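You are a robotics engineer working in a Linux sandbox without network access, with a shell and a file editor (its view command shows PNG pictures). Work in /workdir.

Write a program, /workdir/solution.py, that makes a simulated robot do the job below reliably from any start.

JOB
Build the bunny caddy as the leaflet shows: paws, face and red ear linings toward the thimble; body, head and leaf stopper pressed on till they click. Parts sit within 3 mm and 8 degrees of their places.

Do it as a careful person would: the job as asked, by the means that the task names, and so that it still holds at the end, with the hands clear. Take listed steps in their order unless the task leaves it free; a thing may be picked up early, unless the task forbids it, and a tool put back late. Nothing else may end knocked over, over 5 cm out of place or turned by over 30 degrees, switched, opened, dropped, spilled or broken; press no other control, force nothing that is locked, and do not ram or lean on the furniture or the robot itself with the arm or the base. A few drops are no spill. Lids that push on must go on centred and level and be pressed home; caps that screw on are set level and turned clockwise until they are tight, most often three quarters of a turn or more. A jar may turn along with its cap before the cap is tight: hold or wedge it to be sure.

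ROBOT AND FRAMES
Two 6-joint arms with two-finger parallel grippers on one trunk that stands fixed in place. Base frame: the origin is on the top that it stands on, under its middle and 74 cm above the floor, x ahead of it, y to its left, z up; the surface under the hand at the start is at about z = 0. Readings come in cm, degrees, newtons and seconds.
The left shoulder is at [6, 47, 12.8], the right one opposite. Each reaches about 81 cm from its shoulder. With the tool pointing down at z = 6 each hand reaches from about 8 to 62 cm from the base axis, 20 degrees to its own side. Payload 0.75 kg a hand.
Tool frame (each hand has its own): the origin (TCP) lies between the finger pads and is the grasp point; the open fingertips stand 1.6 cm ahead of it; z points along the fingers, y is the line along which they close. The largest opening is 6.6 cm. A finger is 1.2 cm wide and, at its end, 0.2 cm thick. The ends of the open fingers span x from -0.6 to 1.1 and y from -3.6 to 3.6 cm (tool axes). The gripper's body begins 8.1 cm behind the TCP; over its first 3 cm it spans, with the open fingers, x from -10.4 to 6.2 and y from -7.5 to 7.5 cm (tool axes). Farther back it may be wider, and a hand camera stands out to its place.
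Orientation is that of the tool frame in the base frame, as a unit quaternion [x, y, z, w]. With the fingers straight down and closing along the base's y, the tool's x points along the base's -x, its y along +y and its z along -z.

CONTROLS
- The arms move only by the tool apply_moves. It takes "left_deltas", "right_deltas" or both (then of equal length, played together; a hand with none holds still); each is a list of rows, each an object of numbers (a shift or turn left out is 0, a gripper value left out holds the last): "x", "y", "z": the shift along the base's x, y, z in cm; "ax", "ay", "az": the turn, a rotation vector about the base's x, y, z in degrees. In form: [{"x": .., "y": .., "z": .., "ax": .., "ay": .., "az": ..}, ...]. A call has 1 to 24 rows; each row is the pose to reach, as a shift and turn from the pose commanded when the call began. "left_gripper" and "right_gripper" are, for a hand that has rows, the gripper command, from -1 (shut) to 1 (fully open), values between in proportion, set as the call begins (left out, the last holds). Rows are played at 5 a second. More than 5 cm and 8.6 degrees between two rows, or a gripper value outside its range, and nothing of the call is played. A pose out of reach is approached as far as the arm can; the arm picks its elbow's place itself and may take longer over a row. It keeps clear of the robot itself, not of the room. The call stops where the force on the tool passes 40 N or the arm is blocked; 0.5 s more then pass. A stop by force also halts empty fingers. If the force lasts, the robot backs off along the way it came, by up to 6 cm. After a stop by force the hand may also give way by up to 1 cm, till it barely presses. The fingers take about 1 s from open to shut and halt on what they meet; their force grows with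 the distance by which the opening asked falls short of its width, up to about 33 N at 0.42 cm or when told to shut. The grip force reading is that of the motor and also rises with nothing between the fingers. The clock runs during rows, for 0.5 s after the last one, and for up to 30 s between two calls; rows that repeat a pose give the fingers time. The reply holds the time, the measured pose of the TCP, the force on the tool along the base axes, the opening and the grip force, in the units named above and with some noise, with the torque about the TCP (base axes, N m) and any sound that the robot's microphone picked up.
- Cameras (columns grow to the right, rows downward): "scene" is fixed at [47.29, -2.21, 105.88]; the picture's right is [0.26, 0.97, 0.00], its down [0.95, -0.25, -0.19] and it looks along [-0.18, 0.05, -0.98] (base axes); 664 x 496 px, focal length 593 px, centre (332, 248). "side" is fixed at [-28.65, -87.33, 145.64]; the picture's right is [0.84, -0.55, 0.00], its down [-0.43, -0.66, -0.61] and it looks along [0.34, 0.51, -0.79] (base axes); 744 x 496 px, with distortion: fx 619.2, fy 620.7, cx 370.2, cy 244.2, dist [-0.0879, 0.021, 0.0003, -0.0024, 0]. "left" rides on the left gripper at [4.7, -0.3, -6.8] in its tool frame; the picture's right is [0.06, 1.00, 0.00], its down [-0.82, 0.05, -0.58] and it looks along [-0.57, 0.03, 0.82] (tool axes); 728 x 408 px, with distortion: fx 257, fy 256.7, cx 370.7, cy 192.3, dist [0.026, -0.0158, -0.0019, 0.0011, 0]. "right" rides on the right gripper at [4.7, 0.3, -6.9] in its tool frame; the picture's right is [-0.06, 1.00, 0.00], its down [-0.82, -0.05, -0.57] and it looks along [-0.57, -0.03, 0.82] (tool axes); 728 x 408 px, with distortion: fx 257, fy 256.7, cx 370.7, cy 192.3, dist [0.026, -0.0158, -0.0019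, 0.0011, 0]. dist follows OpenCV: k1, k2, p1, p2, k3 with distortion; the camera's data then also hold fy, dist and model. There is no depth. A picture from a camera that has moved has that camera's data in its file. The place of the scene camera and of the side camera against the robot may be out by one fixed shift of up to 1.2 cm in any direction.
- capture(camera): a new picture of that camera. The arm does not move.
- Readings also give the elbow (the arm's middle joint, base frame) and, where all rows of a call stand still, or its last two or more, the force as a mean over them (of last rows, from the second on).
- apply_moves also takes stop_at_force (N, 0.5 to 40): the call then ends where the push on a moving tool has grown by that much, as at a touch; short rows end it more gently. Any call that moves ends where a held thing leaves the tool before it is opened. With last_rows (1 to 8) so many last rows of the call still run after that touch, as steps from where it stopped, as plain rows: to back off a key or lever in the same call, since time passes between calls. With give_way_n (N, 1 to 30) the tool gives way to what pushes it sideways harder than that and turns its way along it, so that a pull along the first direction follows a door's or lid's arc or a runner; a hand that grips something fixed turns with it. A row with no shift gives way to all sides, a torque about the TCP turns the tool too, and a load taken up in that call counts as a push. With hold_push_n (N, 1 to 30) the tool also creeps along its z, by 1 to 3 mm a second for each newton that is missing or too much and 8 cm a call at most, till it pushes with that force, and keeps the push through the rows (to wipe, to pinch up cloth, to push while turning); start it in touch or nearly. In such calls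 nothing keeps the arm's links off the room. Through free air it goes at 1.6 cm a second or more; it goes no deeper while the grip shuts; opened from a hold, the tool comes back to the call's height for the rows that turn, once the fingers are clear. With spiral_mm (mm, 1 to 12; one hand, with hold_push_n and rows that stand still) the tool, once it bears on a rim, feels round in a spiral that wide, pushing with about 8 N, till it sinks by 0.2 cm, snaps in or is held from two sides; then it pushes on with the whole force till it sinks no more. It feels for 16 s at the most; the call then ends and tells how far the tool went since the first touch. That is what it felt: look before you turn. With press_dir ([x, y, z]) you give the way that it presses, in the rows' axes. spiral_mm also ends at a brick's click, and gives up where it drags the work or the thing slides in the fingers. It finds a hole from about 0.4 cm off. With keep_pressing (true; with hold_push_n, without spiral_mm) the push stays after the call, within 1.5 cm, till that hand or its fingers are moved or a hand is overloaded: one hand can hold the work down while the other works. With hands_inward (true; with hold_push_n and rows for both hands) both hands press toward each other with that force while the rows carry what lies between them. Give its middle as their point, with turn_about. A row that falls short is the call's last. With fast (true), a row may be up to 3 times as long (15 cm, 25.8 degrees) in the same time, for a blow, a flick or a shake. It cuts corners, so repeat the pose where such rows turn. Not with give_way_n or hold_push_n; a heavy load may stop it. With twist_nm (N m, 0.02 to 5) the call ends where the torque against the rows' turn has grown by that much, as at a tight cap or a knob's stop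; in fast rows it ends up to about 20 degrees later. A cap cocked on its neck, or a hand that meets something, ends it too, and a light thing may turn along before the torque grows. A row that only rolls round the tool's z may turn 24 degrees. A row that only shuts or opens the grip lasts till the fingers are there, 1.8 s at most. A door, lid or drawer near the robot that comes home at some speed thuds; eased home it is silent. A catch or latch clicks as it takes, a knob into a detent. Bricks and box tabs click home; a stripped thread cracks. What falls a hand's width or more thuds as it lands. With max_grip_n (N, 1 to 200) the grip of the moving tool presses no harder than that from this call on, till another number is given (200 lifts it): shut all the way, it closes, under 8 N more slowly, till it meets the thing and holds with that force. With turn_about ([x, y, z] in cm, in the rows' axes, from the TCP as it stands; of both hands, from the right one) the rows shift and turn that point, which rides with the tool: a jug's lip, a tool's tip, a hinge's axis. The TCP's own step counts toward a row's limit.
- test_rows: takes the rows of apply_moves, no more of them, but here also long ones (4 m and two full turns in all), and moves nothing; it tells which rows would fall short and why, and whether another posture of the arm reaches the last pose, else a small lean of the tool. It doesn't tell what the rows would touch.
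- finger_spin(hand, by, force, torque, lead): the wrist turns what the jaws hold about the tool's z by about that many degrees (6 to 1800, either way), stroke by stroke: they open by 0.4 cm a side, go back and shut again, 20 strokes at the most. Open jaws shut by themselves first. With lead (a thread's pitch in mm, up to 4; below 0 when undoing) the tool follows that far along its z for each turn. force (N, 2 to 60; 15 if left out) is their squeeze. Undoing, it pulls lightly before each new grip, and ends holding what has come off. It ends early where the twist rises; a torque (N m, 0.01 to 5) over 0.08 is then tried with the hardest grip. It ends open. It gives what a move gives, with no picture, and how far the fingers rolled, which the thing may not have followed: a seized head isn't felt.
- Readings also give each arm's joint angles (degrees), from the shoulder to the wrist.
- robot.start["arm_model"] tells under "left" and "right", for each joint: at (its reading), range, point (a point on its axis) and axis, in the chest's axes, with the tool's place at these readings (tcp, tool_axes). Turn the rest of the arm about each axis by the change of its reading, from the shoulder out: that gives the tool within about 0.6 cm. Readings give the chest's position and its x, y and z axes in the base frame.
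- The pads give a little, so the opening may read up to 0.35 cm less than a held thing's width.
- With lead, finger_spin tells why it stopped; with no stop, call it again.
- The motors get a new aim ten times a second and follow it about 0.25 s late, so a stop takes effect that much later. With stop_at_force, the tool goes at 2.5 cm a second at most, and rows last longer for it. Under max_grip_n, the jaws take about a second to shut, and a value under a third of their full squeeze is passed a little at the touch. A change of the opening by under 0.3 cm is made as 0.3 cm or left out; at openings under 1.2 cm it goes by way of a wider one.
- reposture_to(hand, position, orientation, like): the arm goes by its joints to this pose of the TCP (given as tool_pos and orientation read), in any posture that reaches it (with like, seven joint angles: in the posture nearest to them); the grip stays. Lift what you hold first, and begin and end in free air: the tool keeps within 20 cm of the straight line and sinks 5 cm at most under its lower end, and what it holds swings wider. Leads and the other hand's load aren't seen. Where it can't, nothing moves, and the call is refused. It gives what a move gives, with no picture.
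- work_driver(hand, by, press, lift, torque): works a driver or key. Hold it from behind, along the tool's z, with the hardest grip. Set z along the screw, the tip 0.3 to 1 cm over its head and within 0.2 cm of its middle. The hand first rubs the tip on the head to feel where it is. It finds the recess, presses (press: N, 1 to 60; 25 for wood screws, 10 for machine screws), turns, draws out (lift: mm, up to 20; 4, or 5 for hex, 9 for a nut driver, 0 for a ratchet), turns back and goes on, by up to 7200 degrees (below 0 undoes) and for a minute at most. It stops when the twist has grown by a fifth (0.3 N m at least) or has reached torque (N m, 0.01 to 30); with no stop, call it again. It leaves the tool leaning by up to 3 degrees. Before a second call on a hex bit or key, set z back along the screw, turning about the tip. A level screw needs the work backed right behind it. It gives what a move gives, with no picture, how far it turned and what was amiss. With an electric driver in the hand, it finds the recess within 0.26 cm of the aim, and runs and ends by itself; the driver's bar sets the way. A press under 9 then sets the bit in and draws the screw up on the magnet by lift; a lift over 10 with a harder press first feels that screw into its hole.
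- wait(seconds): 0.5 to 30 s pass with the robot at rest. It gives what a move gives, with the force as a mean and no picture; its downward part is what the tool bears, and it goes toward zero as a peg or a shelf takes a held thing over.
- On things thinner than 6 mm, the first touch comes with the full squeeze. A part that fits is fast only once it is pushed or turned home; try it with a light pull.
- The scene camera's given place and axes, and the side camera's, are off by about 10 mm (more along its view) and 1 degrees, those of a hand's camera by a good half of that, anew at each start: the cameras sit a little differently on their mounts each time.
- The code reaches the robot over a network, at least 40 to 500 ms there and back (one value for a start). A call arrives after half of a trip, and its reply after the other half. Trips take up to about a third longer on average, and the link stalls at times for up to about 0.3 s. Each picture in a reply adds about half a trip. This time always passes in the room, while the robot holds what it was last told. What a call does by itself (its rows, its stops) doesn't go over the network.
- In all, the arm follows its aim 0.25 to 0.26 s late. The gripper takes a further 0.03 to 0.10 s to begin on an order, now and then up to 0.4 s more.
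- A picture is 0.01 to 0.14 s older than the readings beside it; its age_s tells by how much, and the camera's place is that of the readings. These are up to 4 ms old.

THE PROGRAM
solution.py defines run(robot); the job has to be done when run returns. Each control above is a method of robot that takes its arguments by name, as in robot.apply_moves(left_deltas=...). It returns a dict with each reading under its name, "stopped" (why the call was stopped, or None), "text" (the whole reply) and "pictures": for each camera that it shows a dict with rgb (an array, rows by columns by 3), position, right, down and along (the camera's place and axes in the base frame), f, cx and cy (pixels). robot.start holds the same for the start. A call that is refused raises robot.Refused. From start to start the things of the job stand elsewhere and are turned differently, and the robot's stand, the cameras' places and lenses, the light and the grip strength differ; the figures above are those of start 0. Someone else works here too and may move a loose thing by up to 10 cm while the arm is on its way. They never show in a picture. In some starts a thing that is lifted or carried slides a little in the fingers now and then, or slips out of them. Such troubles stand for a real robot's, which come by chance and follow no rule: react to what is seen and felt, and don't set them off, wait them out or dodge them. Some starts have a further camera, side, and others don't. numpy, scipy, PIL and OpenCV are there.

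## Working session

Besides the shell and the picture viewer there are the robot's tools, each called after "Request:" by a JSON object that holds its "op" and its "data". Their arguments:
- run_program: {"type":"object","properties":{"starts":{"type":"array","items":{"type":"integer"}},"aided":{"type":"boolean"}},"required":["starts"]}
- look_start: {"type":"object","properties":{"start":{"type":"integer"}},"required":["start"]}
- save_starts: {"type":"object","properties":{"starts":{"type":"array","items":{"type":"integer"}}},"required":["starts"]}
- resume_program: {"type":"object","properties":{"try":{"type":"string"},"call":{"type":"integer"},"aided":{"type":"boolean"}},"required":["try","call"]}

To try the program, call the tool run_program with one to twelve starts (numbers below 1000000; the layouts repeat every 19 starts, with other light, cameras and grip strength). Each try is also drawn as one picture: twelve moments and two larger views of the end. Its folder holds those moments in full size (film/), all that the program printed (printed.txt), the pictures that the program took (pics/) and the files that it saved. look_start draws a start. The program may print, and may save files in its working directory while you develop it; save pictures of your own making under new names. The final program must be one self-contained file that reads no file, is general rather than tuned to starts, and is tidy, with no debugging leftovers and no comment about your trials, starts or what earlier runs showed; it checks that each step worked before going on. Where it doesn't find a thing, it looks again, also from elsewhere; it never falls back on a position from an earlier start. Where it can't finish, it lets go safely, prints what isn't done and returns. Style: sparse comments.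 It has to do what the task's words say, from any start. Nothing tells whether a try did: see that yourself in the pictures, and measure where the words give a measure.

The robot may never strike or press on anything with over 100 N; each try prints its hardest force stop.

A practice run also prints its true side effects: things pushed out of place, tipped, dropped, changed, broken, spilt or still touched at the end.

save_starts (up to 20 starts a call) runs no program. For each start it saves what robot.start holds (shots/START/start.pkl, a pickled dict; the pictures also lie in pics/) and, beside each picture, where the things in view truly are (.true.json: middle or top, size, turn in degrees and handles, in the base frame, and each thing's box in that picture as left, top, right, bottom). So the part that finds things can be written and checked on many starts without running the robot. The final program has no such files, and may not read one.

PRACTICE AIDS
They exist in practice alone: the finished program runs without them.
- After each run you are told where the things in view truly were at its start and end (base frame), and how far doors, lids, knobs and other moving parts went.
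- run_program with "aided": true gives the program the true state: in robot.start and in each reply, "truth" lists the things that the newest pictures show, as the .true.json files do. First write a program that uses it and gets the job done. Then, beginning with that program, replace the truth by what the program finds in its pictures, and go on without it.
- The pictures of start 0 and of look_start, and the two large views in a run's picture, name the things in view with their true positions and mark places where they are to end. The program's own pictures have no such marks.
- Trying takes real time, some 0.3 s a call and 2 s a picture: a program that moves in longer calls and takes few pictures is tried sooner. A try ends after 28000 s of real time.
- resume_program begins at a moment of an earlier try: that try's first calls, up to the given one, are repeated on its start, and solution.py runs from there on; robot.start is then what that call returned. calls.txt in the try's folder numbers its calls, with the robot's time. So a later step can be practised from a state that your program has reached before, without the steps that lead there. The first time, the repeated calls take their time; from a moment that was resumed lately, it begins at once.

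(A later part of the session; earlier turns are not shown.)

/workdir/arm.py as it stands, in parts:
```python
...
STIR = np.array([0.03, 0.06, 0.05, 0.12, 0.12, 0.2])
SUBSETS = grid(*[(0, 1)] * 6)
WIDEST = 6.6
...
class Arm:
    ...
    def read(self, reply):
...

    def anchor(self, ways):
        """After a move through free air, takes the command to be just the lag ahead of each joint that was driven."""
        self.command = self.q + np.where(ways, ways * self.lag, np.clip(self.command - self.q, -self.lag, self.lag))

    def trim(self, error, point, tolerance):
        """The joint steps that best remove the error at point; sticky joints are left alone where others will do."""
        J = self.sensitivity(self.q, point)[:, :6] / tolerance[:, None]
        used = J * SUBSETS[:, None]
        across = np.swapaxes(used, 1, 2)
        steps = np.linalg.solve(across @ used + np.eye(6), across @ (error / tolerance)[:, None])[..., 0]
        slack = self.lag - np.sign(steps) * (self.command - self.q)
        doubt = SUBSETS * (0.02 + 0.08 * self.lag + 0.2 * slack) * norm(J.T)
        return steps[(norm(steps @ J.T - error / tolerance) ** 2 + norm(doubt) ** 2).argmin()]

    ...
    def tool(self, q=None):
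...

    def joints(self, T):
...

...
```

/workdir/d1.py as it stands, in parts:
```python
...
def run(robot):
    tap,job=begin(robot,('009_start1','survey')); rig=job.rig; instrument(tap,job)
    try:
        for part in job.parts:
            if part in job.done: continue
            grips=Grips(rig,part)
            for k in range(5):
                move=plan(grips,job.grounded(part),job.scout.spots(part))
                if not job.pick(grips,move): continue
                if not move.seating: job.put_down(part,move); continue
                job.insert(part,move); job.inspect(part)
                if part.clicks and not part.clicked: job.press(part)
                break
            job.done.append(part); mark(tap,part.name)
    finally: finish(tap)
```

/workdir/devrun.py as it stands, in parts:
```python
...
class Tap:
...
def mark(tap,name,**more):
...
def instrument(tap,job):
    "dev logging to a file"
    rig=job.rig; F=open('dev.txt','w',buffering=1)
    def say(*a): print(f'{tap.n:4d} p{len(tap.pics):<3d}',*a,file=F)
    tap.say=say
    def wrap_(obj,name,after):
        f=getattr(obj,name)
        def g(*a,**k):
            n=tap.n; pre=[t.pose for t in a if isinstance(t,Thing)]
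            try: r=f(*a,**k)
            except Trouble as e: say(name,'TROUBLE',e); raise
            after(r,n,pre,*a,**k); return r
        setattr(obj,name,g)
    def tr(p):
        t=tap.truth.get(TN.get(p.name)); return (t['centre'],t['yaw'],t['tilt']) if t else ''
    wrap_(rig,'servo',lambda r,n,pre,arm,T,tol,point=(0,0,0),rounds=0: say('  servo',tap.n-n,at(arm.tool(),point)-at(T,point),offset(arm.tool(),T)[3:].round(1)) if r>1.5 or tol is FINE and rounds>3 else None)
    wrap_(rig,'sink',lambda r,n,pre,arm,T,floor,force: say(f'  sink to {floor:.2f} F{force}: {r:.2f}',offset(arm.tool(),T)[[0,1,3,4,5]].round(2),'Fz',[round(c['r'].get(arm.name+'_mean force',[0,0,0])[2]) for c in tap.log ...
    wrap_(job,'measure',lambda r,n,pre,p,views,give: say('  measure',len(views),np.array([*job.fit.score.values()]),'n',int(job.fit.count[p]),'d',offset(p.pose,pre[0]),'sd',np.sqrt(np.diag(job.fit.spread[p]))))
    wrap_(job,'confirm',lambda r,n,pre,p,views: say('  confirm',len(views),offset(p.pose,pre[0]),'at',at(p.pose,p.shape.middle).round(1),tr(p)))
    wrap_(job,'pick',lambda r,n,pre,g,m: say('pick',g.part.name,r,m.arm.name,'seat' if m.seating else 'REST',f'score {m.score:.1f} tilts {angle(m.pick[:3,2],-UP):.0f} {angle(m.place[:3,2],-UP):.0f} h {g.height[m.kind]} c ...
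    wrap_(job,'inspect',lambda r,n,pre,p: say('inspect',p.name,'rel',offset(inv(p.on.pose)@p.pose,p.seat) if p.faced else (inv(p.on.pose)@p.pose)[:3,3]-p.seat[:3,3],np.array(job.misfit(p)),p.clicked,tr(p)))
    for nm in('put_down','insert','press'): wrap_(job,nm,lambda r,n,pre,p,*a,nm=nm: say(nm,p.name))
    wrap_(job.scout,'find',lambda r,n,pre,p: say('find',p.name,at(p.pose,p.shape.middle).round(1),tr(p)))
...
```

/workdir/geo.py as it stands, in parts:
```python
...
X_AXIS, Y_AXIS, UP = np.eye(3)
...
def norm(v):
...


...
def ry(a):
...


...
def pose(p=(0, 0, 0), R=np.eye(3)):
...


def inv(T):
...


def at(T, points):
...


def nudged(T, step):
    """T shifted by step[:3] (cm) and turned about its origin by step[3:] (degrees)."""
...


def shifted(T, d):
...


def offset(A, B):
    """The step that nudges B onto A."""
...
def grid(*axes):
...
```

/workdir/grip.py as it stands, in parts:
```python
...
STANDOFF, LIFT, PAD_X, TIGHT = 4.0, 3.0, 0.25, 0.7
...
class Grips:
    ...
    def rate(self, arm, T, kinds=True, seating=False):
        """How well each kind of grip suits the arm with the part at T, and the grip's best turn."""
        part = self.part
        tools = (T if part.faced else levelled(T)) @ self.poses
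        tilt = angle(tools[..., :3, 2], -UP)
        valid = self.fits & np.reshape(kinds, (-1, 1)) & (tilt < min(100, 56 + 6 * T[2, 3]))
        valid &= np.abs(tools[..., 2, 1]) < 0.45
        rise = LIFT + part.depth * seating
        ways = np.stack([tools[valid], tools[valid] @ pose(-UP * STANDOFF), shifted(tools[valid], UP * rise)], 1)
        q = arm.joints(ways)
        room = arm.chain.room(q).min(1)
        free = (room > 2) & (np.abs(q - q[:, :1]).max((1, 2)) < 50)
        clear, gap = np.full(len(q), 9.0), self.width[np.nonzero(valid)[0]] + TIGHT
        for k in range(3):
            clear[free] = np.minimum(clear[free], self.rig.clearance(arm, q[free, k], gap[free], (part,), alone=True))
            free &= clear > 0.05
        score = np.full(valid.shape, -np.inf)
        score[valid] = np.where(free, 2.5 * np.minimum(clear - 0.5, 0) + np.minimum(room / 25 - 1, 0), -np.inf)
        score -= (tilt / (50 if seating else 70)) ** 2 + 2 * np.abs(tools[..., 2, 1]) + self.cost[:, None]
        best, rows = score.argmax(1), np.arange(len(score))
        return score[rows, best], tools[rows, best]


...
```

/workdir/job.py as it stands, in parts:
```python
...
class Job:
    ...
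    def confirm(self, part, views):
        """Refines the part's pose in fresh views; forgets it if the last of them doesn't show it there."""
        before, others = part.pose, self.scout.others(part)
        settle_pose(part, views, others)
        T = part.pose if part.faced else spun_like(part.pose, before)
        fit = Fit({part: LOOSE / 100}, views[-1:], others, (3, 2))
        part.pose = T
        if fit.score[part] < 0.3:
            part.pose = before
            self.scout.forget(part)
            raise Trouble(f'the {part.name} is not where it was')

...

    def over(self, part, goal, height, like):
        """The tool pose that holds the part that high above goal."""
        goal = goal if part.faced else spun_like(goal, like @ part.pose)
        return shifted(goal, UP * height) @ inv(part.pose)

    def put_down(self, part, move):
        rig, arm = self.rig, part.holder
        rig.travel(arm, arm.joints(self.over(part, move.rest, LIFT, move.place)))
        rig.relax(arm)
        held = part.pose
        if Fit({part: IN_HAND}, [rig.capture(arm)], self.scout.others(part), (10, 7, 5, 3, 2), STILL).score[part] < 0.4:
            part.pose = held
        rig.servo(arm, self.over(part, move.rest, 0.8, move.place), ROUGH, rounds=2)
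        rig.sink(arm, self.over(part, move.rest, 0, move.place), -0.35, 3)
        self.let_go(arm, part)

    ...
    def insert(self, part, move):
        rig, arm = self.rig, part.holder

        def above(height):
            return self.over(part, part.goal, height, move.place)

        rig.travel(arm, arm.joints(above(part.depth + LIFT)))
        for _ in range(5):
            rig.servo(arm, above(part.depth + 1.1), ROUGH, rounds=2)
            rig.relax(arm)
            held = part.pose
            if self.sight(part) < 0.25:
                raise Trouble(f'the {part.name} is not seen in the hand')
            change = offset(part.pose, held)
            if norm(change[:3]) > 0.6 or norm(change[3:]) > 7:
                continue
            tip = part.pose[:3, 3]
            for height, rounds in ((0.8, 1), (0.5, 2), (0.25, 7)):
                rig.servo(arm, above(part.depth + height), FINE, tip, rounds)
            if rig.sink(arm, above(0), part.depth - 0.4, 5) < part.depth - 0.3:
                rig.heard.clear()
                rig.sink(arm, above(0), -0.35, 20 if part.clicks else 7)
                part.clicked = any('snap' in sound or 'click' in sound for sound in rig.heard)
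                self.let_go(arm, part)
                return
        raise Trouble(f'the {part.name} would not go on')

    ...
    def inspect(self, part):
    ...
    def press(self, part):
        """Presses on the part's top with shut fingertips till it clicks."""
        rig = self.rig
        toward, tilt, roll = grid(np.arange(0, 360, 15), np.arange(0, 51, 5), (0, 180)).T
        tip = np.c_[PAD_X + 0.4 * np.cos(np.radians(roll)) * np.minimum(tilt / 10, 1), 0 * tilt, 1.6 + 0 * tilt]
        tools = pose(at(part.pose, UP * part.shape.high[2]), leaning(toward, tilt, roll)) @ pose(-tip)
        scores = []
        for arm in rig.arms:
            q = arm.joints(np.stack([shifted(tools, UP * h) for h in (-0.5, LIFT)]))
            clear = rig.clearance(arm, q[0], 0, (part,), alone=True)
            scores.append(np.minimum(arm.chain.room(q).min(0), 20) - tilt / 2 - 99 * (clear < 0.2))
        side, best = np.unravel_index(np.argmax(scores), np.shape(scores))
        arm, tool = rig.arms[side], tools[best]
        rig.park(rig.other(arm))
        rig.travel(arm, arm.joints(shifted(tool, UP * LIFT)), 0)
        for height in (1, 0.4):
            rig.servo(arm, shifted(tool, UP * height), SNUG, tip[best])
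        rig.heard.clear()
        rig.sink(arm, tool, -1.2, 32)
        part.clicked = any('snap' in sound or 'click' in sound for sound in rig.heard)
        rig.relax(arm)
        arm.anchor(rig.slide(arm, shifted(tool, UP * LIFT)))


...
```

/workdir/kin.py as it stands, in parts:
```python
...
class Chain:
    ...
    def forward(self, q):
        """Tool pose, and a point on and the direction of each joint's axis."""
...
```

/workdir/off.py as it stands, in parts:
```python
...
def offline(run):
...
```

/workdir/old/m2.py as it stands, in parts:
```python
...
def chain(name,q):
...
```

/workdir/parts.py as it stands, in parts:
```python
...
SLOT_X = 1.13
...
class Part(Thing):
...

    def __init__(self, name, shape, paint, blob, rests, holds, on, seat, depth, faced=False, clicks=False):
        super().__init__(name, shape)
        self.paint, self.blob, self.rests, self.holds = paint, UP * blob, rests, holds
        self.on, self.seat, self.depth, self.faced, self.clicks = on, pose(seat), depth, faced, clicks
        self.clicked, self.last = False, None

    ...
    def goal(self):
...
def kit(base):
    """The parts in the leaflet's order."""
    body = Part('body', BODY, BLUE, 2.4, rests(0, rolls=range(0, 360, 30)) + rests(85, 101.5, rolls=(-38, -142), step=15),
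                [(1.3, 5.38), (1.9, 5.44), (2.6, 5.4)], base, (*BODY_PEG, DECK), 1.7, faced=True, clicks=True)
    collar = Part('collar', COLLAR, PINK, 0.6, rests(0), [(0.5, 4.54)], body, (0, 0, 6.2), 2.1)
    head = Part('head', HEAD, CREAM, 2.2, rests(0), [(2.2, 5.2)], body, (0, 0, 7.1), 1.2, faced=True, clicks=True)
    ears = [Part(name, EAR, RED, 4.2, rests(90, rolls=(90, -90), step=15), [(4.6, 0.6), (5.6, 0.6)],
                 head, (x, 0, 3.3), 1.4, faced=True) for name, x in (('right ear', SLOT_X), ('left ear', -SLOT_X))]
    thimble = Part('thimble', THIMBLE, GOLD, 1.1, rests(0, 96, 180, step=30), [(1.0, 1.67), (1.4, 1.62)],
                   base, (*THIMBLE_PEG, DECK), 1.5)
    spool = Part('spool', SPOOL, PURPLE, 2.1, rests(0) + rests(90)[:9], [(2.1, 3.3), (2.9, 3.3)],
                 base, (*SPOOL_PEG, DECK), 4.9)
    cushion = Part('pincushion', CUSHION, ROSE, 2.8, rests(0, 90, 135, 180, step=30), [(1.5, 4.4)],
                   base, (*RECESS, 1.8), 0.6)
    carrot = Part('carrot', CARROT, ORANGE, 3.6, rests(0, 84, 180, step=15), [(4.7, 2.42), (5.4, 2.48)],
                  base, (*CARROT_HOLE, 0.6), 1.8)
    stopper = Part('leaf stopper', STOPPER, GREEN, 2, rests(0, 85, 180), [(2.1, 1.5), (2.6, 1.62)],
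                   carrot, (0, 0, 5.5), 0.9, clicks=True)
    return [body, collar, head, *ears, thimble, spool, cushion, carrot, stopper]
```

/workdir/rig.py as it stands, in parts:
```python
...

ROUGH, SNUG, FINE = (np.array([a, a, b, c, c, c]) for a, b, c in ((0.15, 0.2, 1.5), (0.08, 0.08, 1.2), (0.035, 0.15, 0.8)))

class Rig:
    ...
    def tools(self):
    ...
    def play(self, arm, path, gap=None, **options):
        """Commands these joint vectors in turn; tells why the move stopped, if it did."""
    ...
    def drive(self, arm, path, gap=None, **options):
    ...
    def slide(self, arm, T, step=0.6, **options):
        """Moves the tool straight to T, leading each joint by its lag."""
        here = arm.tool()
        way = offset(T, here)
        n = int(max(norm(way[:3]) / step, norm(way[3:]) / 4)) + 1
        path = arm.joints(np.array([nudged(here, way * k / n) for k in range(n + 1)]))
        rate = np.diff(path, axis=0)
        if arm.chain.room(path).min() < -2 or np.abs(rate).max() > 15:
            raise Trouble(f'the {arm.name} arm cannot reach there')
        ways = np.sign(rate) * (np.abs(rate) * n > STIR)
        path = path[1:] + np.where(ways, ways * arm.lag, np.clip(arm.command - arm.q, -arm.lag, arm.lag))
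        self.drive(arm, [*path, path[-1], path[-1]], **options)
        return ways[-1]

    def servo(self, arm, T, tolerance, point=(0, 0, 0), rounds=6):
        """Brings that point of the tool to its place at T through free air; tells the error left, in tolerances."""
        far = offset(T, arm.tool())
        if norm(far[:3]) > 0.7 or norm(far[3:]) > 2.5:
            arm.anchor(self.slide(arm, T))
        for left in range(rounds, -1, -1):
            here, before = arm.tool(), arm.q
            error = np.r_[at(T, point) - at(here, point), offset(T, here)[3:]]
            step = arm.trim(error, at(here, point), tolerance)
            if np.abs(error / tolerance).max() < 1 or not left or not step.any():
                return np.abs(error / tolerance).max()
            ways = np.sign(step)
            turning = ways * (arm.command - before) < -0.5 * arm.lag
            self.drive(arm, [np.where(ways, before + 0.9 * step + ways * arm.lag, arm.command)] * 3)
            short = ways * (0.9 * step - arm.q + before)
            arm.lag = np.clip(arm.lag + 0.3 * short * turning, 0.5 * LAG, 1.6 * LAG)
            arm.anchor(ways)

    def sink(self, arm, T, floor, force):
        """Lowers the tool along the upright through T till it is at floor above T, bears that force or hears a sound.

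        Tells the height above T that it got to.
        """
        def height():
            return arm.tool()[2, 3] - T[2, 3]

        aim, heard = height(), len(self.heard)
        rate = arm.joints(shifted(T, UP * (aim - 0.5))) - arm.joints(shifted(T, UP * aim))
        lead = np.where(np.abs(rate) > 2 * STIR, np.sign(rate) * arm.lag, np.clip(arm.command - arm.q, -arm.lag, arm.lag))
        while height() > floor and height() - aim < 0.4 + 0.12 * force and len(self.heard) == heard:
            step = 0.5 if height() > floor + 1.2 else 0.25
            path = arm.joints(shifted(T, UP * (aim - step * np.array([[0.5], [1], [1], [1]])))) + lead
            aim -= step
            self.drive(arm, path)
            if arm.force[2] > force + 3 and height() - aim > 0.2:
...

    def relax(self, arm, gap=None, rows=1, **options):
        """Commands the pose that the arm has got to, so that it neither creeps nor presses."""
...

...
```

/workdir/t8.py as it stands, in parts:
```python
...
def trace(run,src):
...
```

View /workdir/view/a.png

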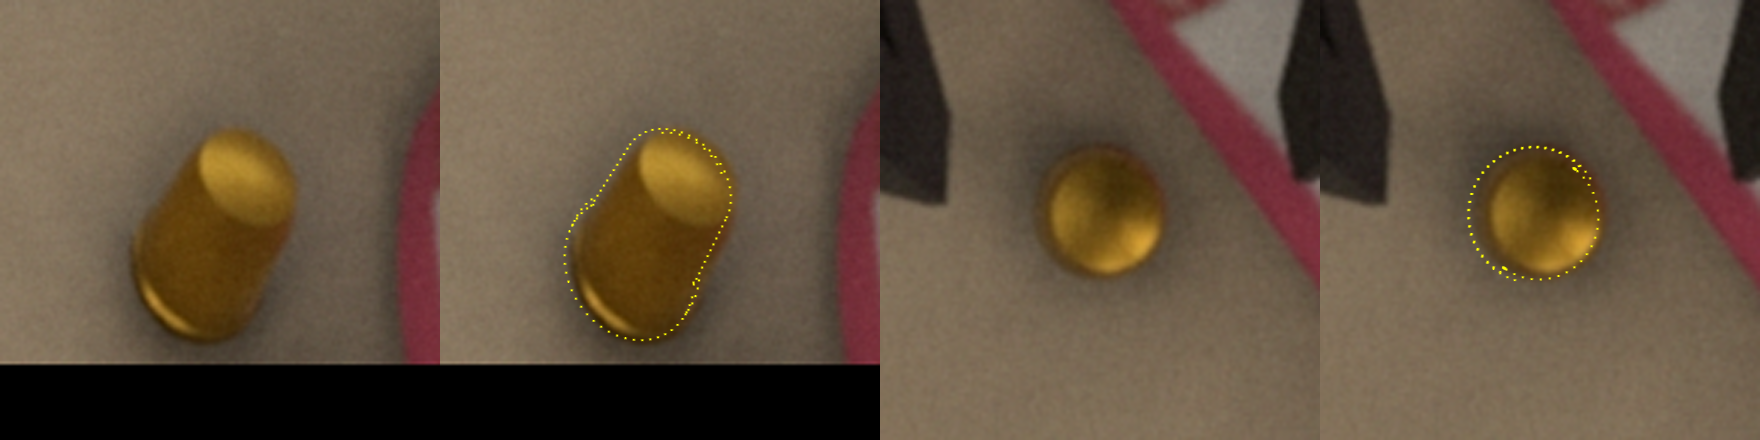

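```bash
cd /workdir && python - <<'E'
import re
s=open('arm.py').read()
s=s.replace('''SUBSETS = grid(''','''# N cm per degree.
STIFFNESS = np.array([75, 400, 400, 30, 65, 30])
SUBSETS = grid(''')
s=s.replace('''    def anchor(self, ways):
        """After a move through free air, takes the command to be just the lag ahead of each joint that was driven."""
        self.command = self.q + np.where(ways, ways * self.lag, np.clip(self.command - self.q, -self.lag, self.lag))

    def trim(self, error, point, tolerance):
''','''    def lead(self, ways=0):
        """How far the command must be ahead of each joint to move it that way, or how far it is now."""
        return np.where(ways, ways * self.lag, np.clip(self.command - self.q, -self.lag, self.lag))

    def anchor(self, ways):
        """After a move through free air, takes the command to be just the lag ahead of each joint that was driven."""
        self.command = self.q + self.lead(ways)

    def strain(self, force, point):
        """The joint offsets with which the arm puts that force on point."""
        _, origins, axes = self.chain.forward(self.q + self.fault[:6])
        return np.cross(axes, point - origins) @ force / STIFFNESS

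    def trim(self, error, point, tolerance, lead):
''')
s=s.replace("slack = self.lag - np.sign(steps) * (self.command - self.q)","slack = self.lag - np.sign(steps) * lead")
open('arm.py','w').write(s)
s=open('rig.py').read()
s=s.replace("path = path[1:] + np.where(ways, ways * arm.lag, np.clip(arm.command - arm.q, -arm.lag, arm.lag))","path = path[1:] + arm.lead(ways)")
s=s.replace("step = arm.trim(error, at(here, point), tolerance)","step = arm.trim(error, at(here, point), tolerance, arm.lead())")
a=s.index("    def sink("); b=s.index("    def relax(")
s=s[:a]+'''    def sink(self, arm, T, axis, tip, mouth, floor, force):
        """Feeds the tool's point tip down the axis through its place at T, steering it while it is above mouth.

        Ends at floor or where it is held up with about that force, and tells the height that it got to.
        """
        def height():
            return (at(arm.tool(), tip) - at(T, tip)) @ axis

        lead, behind, waits = arm.lead(), 0, 5
        for _ in range(45):
            here, before = arm.tool(), height()
            free = before > mouth + 0.3
            if before < floor or behind > (1.3 if free else force / 10):
                break
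            aside = (at(T, tip) + before * axis - at(here, tip)) * (before > mouth and (free or not behind))
            feed = 0.5 if before > mouth + 0.9 or floor + 1 < before < mouth - 0.4 else 0.25
            if waits and before < mouth + 0.45 and norm(aside) > 0.045:
                feed, waits = 0, waits - 1
            step = arm.trim(np.r_[aside - feed * axis, offset(T, here)[3:]], at(here, tip), FINE if feed else LEVEL, lead)
            ways = np.sign(step)
            lead, earlier = np.where(ways, ways * arm.lag, lead), lead
            self.drive(arm, [arm.command + step + lead - earlier] * 3)
            gained = before - height()
            if gained > 0.6 * feed > 0:
                behind = 0
                if free:
                    arm.command = arm.q + lead
            elif feed:
                behind += feed - gained
        return height()

    def push(self, arm, tip, most=36):
        """Pushes down with the tool's point tip, harder and harder, till something clicks or gives way."""
        start, q, point, heard = arm.command, arm.q, at(arm.tool(), tip), len(self.heard)
        for force in np.arange(4, 70, 3):
            start = start + 0.6 * (q - arm.q) * [1, 0, 0, 1, 1, 1]
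            stopped = self.play(arm, [start + arm.strain(-UP * force, point)] * 4)
            if stopped or len(self.heard) > heard or arm.force[2] > most or norm(at(arm.tool(), tip) - point) > 0.8:
                break

'''+s[b:]
s=s.replace("ROUGH, SNUG, FINE = (np.array([a, a, b, c, c, c]) for a, b, c in ((0.15, 0.2, 1.5), (0.08, 0.08, 1.2), (0.035, 0.15, 0.8)))",
"""ROUGH, SNUG, FINE, LEVEL = (np.array([a, a, b, c, c, c]) for a, b, c in
                            ((0.15, 0.2, 1.5), (0.08, 0.08, 1.2), (0.035, 0.05, 1), (0.03, 0.15, 1)))""")
open('rig.py','w').write(s)
s=open('parts.py').read()
s=s.replace("self.on, self.seat, self.depth, self.faced, self.clicks = on, pose(seat), depth, faced, clicks","self.on, self.seat, self.depth, self.faced, self.clicks = on, pose(seat, ry(lean)), depth, faced, clicks")
s=s.replace("depth, faced=False, clicks=False):","depth, lean=0, faced=False, clicks=False):")
s=s.replace("head, (x, 0, 3.3), 1.4, faced=True) for name, x in (('right ear', SLOT_X), ('left ear', -SLOT_X))]","head, (0.82 * side, 0, 3.38), 1.25, 15 * side, faced=True) for name, side in (('right ear', 1), ('left ear', -1))]")
open('parts.py','w').write(s)
s=open('grip.py').read()
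s=s.replace("""        rise = LIFT + part.depth * seating
        ways = np.stack([tools[valid], tools[valid] @ pose(-UP * STANDOFF), shifted(tools[valid], UP * rise)], 1)""","""        rise = T[:3, 2] * (LIFT + part.depth) if seating else UP * LIFT
        ways = np.stack([tools[valid], tools[valid] @ pose(-UP * STANDOFF), shifted(tools[valid], rise)], 1)""")
open('grip.py','w').write(s)
s=open('job.py').read()
s=s.replace("return shifted(goal, UP * height) @ inv(part.pose)","return shifted(goal, axis * height) @ inv(part.pose)").replace("def over(self, part, goal, height, like):","def over(self, part, goal, height, like, axis=UP):")
s=s.replace("rig.sink(arm, self.over(part, move.rest, 0, move.place), -0.35, 3)","rig.sink(arm, self.over(part, move.rest, 0, move.place), UP, np.zeros(3), 0.5, -0.35, 3)")
s=s.replace("return self.over(part, part.goal, height, move.place)","return self.over(part, part.goal, height, move.place, part.goal[:3, 2])")
a=s.index("            tip = part.pose[:3, 3]"); b=s.index("                part.clicked = any('snap' in sound or 'click' in sound for sound in rig.heard)\n                self.let_go")
s=s[:a]+'''            rig.heard.clear()
            if rig.sink(arm, above(0), part.goal[:3, 2], part.pose[:3, 3], part.depth, -0.35, 6) < 0.6 * part.depth:
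'''+s[b:]
a=s.index("        for height in (1, 0.4):"); b=s.index("        part.clicked = any('snap' in sound or 'click' in sound for sound in rig.heard)\n        rig.relax")
s=s[:a]+'''        rig.servo(arm, shifted(tool, UP * 1.1), ROUGH, tip[best], 2)
        rig.heard.clear()
        rig.sink(arm, tool, UP, tip[best], 0.15, -0.7, 3)
        rig.push(arm, tip[best])
'''+s[b:]
open('job.py','w').write(s)
s=open('devrun.py').read()
a=s.index("    wrap_(rig,'sink'"); b=s.index("    wrap_(job,'measure'")
s=s[:a]+'''    def trace(arm,n): 
        for c in tap.log[len(tap.log)-(tap.n-n):]:
            r=c['r']; T=pose(r[arm.name+'_tool_pos'],Rotation.from_quat(r[arm.name+'_orientation']).as_matrix())
            yield arm.tool(arm.chain.joints(T)),r.get(arm.name+'_mean force',r[arm.name+'_force'])
    def sunk(r,n,pre,arm,T,axis,tip,mouth,floor,force):
        e=[(at(t,tip)-at(T,tip),f) for t,f in trace(arm,n)]
        say(f'  sink mouth {mouth} -> {r:.2f} rot',offset(arm.tool(),T)[3:].round(1),'h/side/Fz',' '.join(f'{100*d@axis:.0f}/{100*norm(d-d@axis*axis):.0f}/{f[2]:.0f}' for d,f in e),rig.heard)
    def pushed(r,n,pre,arm,tip):
        e=list(trace(arm,n)); say('  push z/Fz',' '.join(f'{100*(at(t,tip)-at(e[0][0],tip))[2]:.0f}/{f[2]:.0f}' for t,f in e),'moved',at(e[-1][0],tip)-at(e[0][0],tip),offset(e[-1][0],e[0][0])[3:].round(1),e[-1][1],rig.heard)
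    wrap_(rig,'sink',sunk); wrap_(rig,'push',pushed)
'''+s[b:]
open('devrun.py','w').write(s)
s=open('d1.py').read()
s=s.replace("('009_start1','survey')","('015_start1','head')").replace("    try:\n","    try:\n        job.press(job.parts[2]); job.inspect(job.parts[2]); mark(tap,'pressed')\n",1)
open('d1.py','w').write(s)
s=open('job.py').read()
s=s.replace("if fit.score[part] < 0.3:\n            part.pose = before","if fit.score[part] < 0.15:\n            part.pose = before")
open('job.py','w').write(s)
E
./b devrun.py d1.py; grep -n "tr(p)" devrun.py | head -3 | cut -c1-100
```

```text
63:    def tr(p):
77:    wrap_(job,'confirm',lambda r,n,pre,p,views: say('  confirm',len(views),offset(p.pose,pre[0]),
79:    wrap_(job,'inspect',lambda r,n,pre,p: say('inspect',p.name,'rel',offset(inv(p.on.pose)@p.pose
```

Request:
{"op": "resume_program", "data": {"try": "015_start1", "call": 298, "aided": true}}

```text
start 1: the program ran to its end; ended at 1211 s after 387 calls; force stops 0; side effects: none; picture: runs/016_start1/film.png
truly, at the start (base frame, cm): caddy base middle [26.7, 2.9, 3.7], turned -98.0 degrees; bunny collar middle [29.0, 33.6, 1.3], turned -85.0 degrees; wooden ear middle [37.2, 37.4, 4.4], turned -85.0 degrees; wooden ear middle [37.8, 30.4, 4.4], turned -85.0 degrees; pincushion middle [39.7, -2.2, 2.0], turned 31.0 degrees; wooden spool middle [26.9, -33.7, 2.9], turned 126.0 degrees; thimble middle [31.2, -45.5, 1.1], turned 41.0 degrees; carrot needle tube middle [41.7, 11.9, 3.2], turned -154.0 degrees; bunny body middle [16.2, 24.1, 2.0], turned -153.0 degrees; bunny head middle [21.7, 48.2, 2.4], turned 151.0 degrees; leaf stopper middle [13.8, -17.8, 0.8], turned 81.0 degrees; caddy notions parts board middle [27.7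, -25.5, 1.2], turned -90.0 degrees; leaflet middle [56.7, -1.5, 13.3], turned -87.0 degrees; bunny parts board middle [30.5, 33.3, 1.1], turned -85.0 degrees
truly, at the end (base frame, cm): caddy base middle [26.7, 2.9, 3.7], turned -98.0 degrees; bunny collar middle [28.5, 2.6, 9.0], turned 54.0 degrees; wooden ear middle [28.9, 4.6, 16.1], turned -101.0 degrees; wooden ear middle [28.1, 0.7, 16.1], turned -102.0 degrees; pincushion middle [26.6, 10.1, 3.6], turned 119.0 degrees; wooden spool middle [27.8, -4.8, 4.4], turned 20.0 degrees; thimble middle [22.3, 2.2, 3.4], turned -56.0 degrees; carrot needle tube middle [22.1, -3.8, 3.9], turned -8.0 degrees; bunny body middle [29.0, 2.6, 6.5], turned -96.0 degrees; bunny head middle [28.5, 2.6, 11.8], turned -102.0 degrees; leaf stopper middle [22.1, -3.8, 7.9], turned -98.0 degrees; caddy notions parts board middle [27.7, -25.5, 1.2], turned -90.0 degrees; doll quilt middle [29.1, -53.2, 1.9], its own corners [[26.7, -57.5, 0.1], [20.2, -52.1, 0.1], [42.2, -53.3, 0.1], [37.4, -64.7, 0.1]], 26% lying open; leaflet middle [56.7, -1.5, 13.3], turned -87.0 degrees; bunny parts board middle [30.4, 33.3, 1.1], turned -85.0 degrees
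[pressed call 319 t 26]
[right ear call 370 t 98]
[left ear call 414 t 158]
[thimble call 462 t 238]
[spool call 515 t 322]
[pincushion call 564 t 402]
[carrot call 609 t 501]
[leaf stopper call 685 t 649]
```

```bash
cd /workdir && cut -c1-330 runs/016_start1/dev.txt
```

```text
 311 p0     sink mouth 0.15 -> -0.14 rot [-0.5  0.1 -0. ] h/side/Fz 51/10/5 35/15/5 29/9/2 24/16/3 22/10/2 18/7/5 4/10/4 -12/12/9 -13/12/14 -14/13/16 []
 315 p0     push z/Fz 0/17 -4/19 -26/16 -47/23 moved [-0.17  0.3  -0.47] [ 0.9  0.6 -0. ] [4.97, -8.5, 22.64] ['snap']
 317 p0   press head
 319 p2     measure 2 [0.77 0.8  0.75] n 148 d [ 0.05 -0.02 -0.48  0.49 -3.82  0.48] sd [0.08 0.08 0.03 0.32 0.32 0.35]
 319 p2   inspect head rel [-0.03 -0.    0.01  0.85 -0.99 -5.54] [0.03 5.69] True ([28.5, 2.7, 11.8], -101.0, 1)
 325 p4     confirm 2 [-0.02  0.06 -0.37 -0.01  0.01 -0.48] at [37.5 31.   4. ] ([37.8, 30.4, 4.4], -85.0, 0)
 332 p4     servo 3 [-0.06  0.13 -0.13] [-0.1  0.4  0.5]
 334 p4   pick right ear True left seat score -0.5 tilts 20 6 h 4.6 cost 0.16 w 0.6 gap 0.48
 348 p7     measure 3 [0.48 0.84 0.67] n 153 d [ 0.3  -0.01 -0.5  -0.14  1.26  0.42] sd [0.05 0.05 0.03 0.22 0.23 0.67]
 365 p7     sink mouth 1.25 -> 0.06 rot [ 0.8 -0.8  0.2] h/side/Fz 288/12/5 219/8/5 167/18/5 167/13/4 175/20/4 165/19/4 148/12/-1 132/15/7 132/14/3 132/6/4 101/13/5 93/11/5 73/8/3 8/13/7 8/12/4 6/16/10 6/15/10 []
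 368 p7   insert right ear
 370 p9     measure 2 [0.45 0.85 0.6 ] n 166 d [-0.09  0.23  0.05  5.54  0.35  2.45] sd [0.06 0.06 0.08 0.36 0.72 0.45]
 370 p9   inspect right ear rel [-0.1  -0.14  0.1  -0.38  5.28  2.78] [0.2  5.98] False ([28.1, 0.7, 16.1], -100.0, 19)
 377 p11    confirm 2 [-0.09 -0.01  0.05  0.    0.   -0.84] at [36.7 37.9  4.4] ([28.1, 0.7, 16.1], -100.0, 19)
 383 p11    servo 4 [ 0.01  0.12 -0.21] [ 0.2 -0.4 -0.2]
 386 p11  pick left ear True left seat score -0.4 tilts 8 7 h 4.6 cost 0.16 w 0.6 gap 0.48
 398 p14    measure 3 [0.54 0.71 0.57] n 194 d [-0.05  0.01 -0.06 -0.25  1.14 -2.  ] sd [0.05 0.05 0.02 0.18 0.4  0.9 ]
 409 p14    sink mouth 1.25 -> -0.03 rot [-3.6  0.8  0. ] h/side/Fz 194/7/5 165/1/4 151/8/3 144/4/5 90/8/5 84/7/5 20/2/5 1/8/5 -3/10/10 -3/11/14 -3/13/15 []
 412 p14  insert left ear
 414 p16    measure 2 [0.39 0.81 0.6 ] n 239 d [-0.08  0.15 -0.23  2.36  1.09  0.74] sd [0.06 0.06 0.03 0.27 0.41 0.69]
 414 p16  inspect left ear rel [-0.12  0.   -0.23 -3.62 -1.22  2.15] [0.26 4.38] False ([28.2, 0.7, 16.1], -102.0, 19)
 422 p18    confirm 2 [ 0.04 -0.04  0.09  0.01 -0.01  0.  ] at [ 31.7 -44.9   1.3] ([31.2, -45.5, 1.1], 41.0, 0)
 429 p18  pick thimble True right seat score -1.1 tilts 22 22 h 1.4 cost 0.32 w 1.62 gap 1.73
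 441 p21    measure 3 [0.5  0.66] n 167 d [ 0.02  0.03  0.    0.52 -0.25  0.22] sd [0.05 0.05 0.02 0.67 0.54 8.  ]
 457 p21    sink mouth 1.5 -> 0.14 rot [ 5.  -0.7  2.2] h/side/Fz 236/7/3 192/6/1 190/10/-1 189/10/1 196/13/2 166/6/2 163/10/1 172/14/2 139/10/1 128/13/2 92/12/1 67/10/2 25/14/2 14/10/6 14/9/7 14/9/8 []
 460 p21  insert thimble
 462 p23    measure 2 [0.41 0.85] n 164 d [ 0.04 -0.09 -0.07 -3.35  0.09 -0.03] sd [0.06 0.06 0.03 0.65 0.65 8.  ]
 462 p23  inspect thimble rel [ 0.09 -0.06  0.07] [0.12 1.75] False ([22.3, 2.2, 3.4], -56.0, 0)
 470 p25    confirm 2 [-0.01 -0.02  0.05 -0.02 -0.05 -0.  ] at [ 27.2 -33.2   3.1] ([26.9, -33.7, 2.9], 126.0, 0)
 476 p25    servo 4 [-0.04 -0.21 -0.16] [-0.2 -0.  -0. ]
 480 p25  pick spool True right seat score -0.5 tilts 15 15 h 2.1 cost 0.16 w 3.3 gap 3.21
 492 p28    measure 3 [0.58 0.62] n 243 d [-0.09  0.01  0.04  0.2  -0.05  0.06] sd [0.05 0.05 0.03 0.22 0.23 8.  ]
 510 p28    sink mouth 4.9 -> 2.29 rot [ 4.7 -2.1 -2.2] h/side/Fz 570/8/2 551/6/3 513/5/2 490/9/2 492/10/-3 499/12/-2 500/7/-3 501/13/1 503/14/1 486/8/7 464/3/2 444/8/3 392/6/2 351/2/2 294/5/2 262/8/5 243/8/8 229/12/10 []
 513 p28  insert spool
 515 p30    measure 2 [0.63 0.77] n 252 d [-0.02 -0.1  -2.19 -3.37  1.73  0.01] sd [0.07 0.07 0.03 0.48 0.49 8.  ]
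 515 p30  inspect spool rel [-0.07  0.    0.1 ] [0.12 1.35] False ([27.8, -4.8, 4.4], 20.0, 0)
 524 p32    confirm 2 [-0.02 -0.02  0.04  0.02  0.   -0.  ] at [39.7 -1.6  2.3] ([39.7, -2.2, 2.0], 31.0, 0)
 530 p32    servo 4 [ 0.07 -0.19  0.1 ] [-0.8 -0.9  0.5]
 535 p32  pick pincushion True left seat score -1.5 tilts 15 15 h 1.5 cost 0.54 w 4.4 gap 4.25
 548 p35    measure 3 [0.65 0.78] n 270 d [-0.14  0.04  0.04  0.16 -1.01  0.04] sd [0.05 0.05 0.02 0.34 0.32 8.  ]
 559 p35    sink mouth 0.6 -> 0.16 rot [-3.5 -1.5 -1.2] h/side/Fz 133/9/2 110/6/2 81/14/2 77/9/1 74/1/1 62/5/2 39/5/4 17/14/7 16/13/10 17/12/13 16/11/14 []
 562 p35  insert pincushion
 564 p37    measure 2 [0.71 0.8 ] n 189 d [ 0.23  0.02 -0.22  3.35 -0.07  0.09] sd [0.07 0.06 0.03 0.77 0.97 8.  ]
 564 p37  inspect pincushion rel [ 0.05  0.14 -0.06] [0.16 1.57] False ([26.6, 10.1, 3.6], 119.0, 0)
 574 p39    confirm 2 [-0.06  0.04  0.04  0.03  0.08  0.  ] at [41.5 12.7  3.4] ([41.7, 11.9, 3.2], -154.0, 0)
 579 p39  pick carrot True left seat score -0.4 tilts 7 7 h 4.7 cost 0.16 w 2.42 gap 2.16
 593 p42    measure 3 [0.55 0.53] n 198 d [-0.03 -0.2  -0.01  1.87 -0.08  0.25] sd [0.05 0.05 0.02 0.21 0.24 8.  ]
 604 p42    sink mouth 1.8 -> 0.23 rot [-0.9 -1.  -0. ] h/side/Fz 226/5/1 210/4/1 200/1/1 170/5/1 144/4/1 122/9/1 65/14/1 26/13/2 26/12/3 25/8/4 23/6/6 []
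 607 p42  insert carrot
 609 p44    measure 2 [0.61 0.48] n 176 d [-0.09 -0.12  0.09  0.13  2.07 -0.03] sd [0.07 0.07 0.02 0.6  0.41 8.  ]
 609 p44  inspect carrot rel [ 0.07 -0.1   0.32] [0.34 1.29] False ([22.1, -3.7, 3.9], -12.0, 0)
 618 p46    confirm 2 [-0.01 -0.11 -0.07  0.02  0.73 -0.14] at [ 13.8 -17.5   0.9] ([13.8, -17.8, 0.8], 81.0, 85)
 624 p46  pick leaf stopper True right seat score -2.3 tilts 41 44 h 2.6 cost 0.54 w 1.62 gap 1.6
 637 p49    measure 3 [0.57 0.55 0.55] n 204 d [ 0.01 -0.14  0.    2.14 -0.19 -2.15] sd [0.05 0.05 0.02 0.49 0.48 8.  ]
 653 p49    sink mouth 0.9 -> 0.10 rot [2.4 3.1 3.5] h/side/Fz 168/16/2 144/4/1 120/7/2 107/13/1 106/13/-1 117/13/1 107/8/-0 107/8/1 96/7/2 78/16/1 62/18/2 33/16/1 25/15/1 14/12/4 14/9/5 10/11/6 []
 656 p49  insert leaf stopper
 658 p51    measure 2 [0.5  0.51 0.55] n 182 d [-0.05  0.   -0.01 -1.17 -4.17 -0.08] sd [0.06 0.06 0.02 0.52 0.6  8.  ]
 658 p51  inspect leaf stopper rel [ 0.01 -0.06  0.08] [0.11 1.48] False ([22.1, -3.7, 8.0], -97.0, 0)
 665 p51    servo 3 [ 0.05  0.1  -0.32] [0.4 0.3 0.1]
 676 p51    sink mouth 0.15 -> 0.03 rot [-1.1 -0.1 -0.1] h/side/Fz 78/2/2 53/3/2 36/8/2 24/6/2 29/9/-3 34/9/-4 29/7/-1 33/7/-1 5/15/2 4/15/3 3/12/3 []
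 683 p51    push z/Fz 0/6 -2/3 2/6 -1/10 -2/15 -8/15 -15/18 moved [-0.2   0.44 -0.15] [ 0.7  0.1 -0.1] [1.87, -5.92, 17.85] ['snap']
 685 p51  press leaf stopper
```

View /workdir/runs/016_start1/film.png

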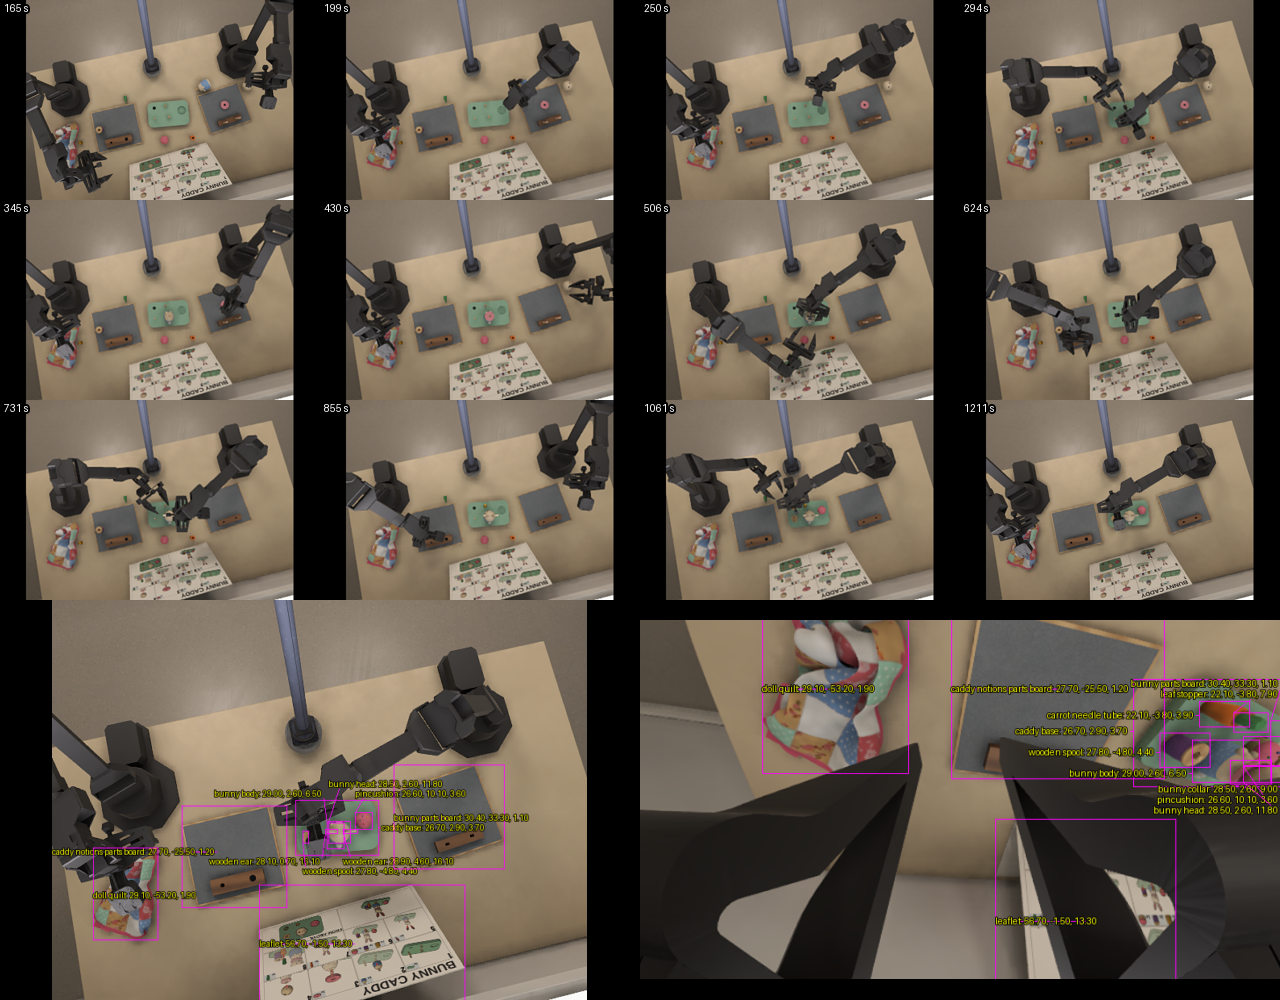

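```bash
cd /workdir && export OMP_NUM_THREADS=1 && cat > t15.py <<'E'
from off import *
job,d=offline(sys.argv[1]); C=d['calls']; arm=job.rig.arms[sys.argv[2]=='right']; ch=arm.chain; a,b=int(sys.argv[3]),int(sys.argv[4])
for c in C:
    if c['k']!='apply_moves': continue
    r=c['r']; q0=arm.q; arm.read(r)
    if arm.name+'_deltas' not in c['a'] or not a<=c['n']<=b: continue
    row=c['a'][arm.name+'_deltas'][-1]; dq=ch.joints(nudged(ch.tool(q0),np.array([row[k] for k in('x','y','z','ax','ay','az')])))-q0
    print(c['n'],len(c['a'][arm.name+'_deltas']),'cmd',dq,'got',arm.q-q0)
print(arm.q)
E
python t15.py 016_start1 right 493 510; python t15.py 016_start1 right 638 650
```

```text
493 3 cmd [ 0.   -0.01  1.35  0.57 -1.48 -0.34] got [-0.02  0.04  0.79  0.63 -0.98 -0.52]
494 3 cmd [ 0.   -0.    0.5  -0.   -0.82 -0.14] got [ 0.02 -0.03  0.43 -0.01 -0.64 -0.1 ]
495 3 cmd [ 0.   -0.    0.5  -0.   -0.75 -0.14] got [ 0.03 -0.04  0.86  0.09 -1.28 -0.14]
496 3 cmd [-0.   -0.    0.   -0.4   0.   -0.06] got [-0.04  0.04  0.34 -0.22 -0.3  -0.16]
497 3 cmd [ 0.    0.    0.    0.48 -0.12 -0.11] got [-0.01 -0.03  0.   -0.    0.02 -0.  ]
498 3 cmd [-0.   -0.   -0.    0.25 -0.14 -0.12] got [ 0.01 -0.05  0.05  0.54 -0.07 -0.29]
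499 3 cmd [ 0.    0.    0.   -0.56 -0.13  0.19] got [-0.05  0.05 -0.18 -0.4   0.16 -0.03]
500 3 cmd [-0.   -0.    0.    0.43 -0.    0.  ] got [ 0.02 -0.1   0.19  0.04 -0.57  0.08]
501 3 cmd [-0.   -0.    0.51  0.2  -0.38 -0.24] got [ 0.    0.07 -0.1   0.34  0.13 -0.09]
502 3 cmd [ 0.   -0.01  0.5   0.07 -0.67 -0.08] got [ 0.01 -0.11  0.51 -0.04 -0.57  0.16]
503 3 cmd [ 0.   -0.01  0.5   0.07 -0.67 -0.21] got [-0.05 -0.11  0.64  0.12 -0.73 -0.13]
504 3 cmd [-0.   -0.01  0.5   0.08 -0.67 -0.26] got [ 0.02  0.11  0.22 -0.04 -0.49  0.08]
505 3 cmd [-0.   -0.02  1.02  0.16 -1.38 -0.42] got [-0.01 -0.05  1.21  0.34 -1.6  -0.95]
506 3 cmd [ 0.   -0.01  1.02  0.19 -1.41 -0.19] got [ 0.01 -0.02  0.87  0.04 -1.1  -0.03]
507 3 cmd [ 0.   -0.02  1.03  0.2  -1.44 -0.3 ] got [-0.01  0.04  1.19  0.42 -1.84 -0.51]
508 3 cmd [ 0.   -0.01  1.04  0.23 -1.46 -0.33] got [ 0.03 -0.12  0.89  0.19 -1.34 -0.2 ]
509 3 cmd [ 0.   -0.02  1.05  0.24 -1.48 -0.38] got [-0.06 -0.22  0.84  0.32 -1.16 -0.13]
510 3 cmd [-0.   -0.02  1.06  0.26 -1.49 -0.52] got [ 0.01 -0.5   1.23  0.37 -1.75 -0.11]
[ 20.51 -31.03 111.69   0.64  98.99   1.38]
638 3 cmd [-0.61 -0.    1.24 -0.   -1.87  0.93] got [-0.38 -0.05  0.99  0.03 -1.41  0.82]
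639 3 cmd [-0.54 -0.    0.45  0.   -1.61  0.49] got [-0.52 -0.01  0.54 -0.18 -1.75  0.6 ]
640 3 cmd [-0.31 -0.    0.49 -0.45 -0.97  0.38] got [-0.45  0.04  0.47 -0.27 -1.24  0.18]
641 3 cmd [ 0.   -0.    0.    0.54  0.   -0.43] got [ 0.03 -0.07  0.38 -0.36 -0.01  0.52]
642 3 cmd [-0.    0.   -0.   -0.45 -0.3   0.47] got [-0.03 -0.01 -0.04  0.31  0.   -0.25]
643 3 cmd [ 0.   -0.   -0.   -0.31 -0.3   0.3 ] got [ 0.1   0.11 -0.06 -1.1  -0.28  1.13]
644 3 cmd [ 0.   -0.    0.17  0.42  0.    0.03] got [-0.02 -0.09  0.08  0.82 -0.03 -0.45]
645 3 cmd [-0.   -0.    0.1  -0.79 -0.    0.18] got [-0.07  0.    0.29 -1.23 -0.36  0.77]
646 3 cmd [-0.   -0.    0.51 -0.64 -0.56  0.56] got [ 0.02 -0.06  0.41 -0.64 -0.25  0.74]
647 3 cmd [-0.29 -0.    0.46 -0.24 -0.96  0.3 ] got [-0.18  0.07  0.14  0.6  -0.98 -0.82]
648 3 cmd [-0.28 -0.01  0.45 -0.23 -0.93  0.45] got [-0.23 -0.09  0.48 -0.29 -0.88  0.63]
649 3 cmd [-0.26 -0.01  0.47 -0.36 -0.93  0.34] got [-0.31  0.06  0.57 -0.57 -1.06  0.64]
650 3 cmd [-0.26 -0.01  0.47 -0.41 -0.93  0.32] got [-0.29 -0.04  0.22  0.04 -0.76 -0.24]
[ 20.51 -31.03 111.69   0.64  98.99   1.38]
```

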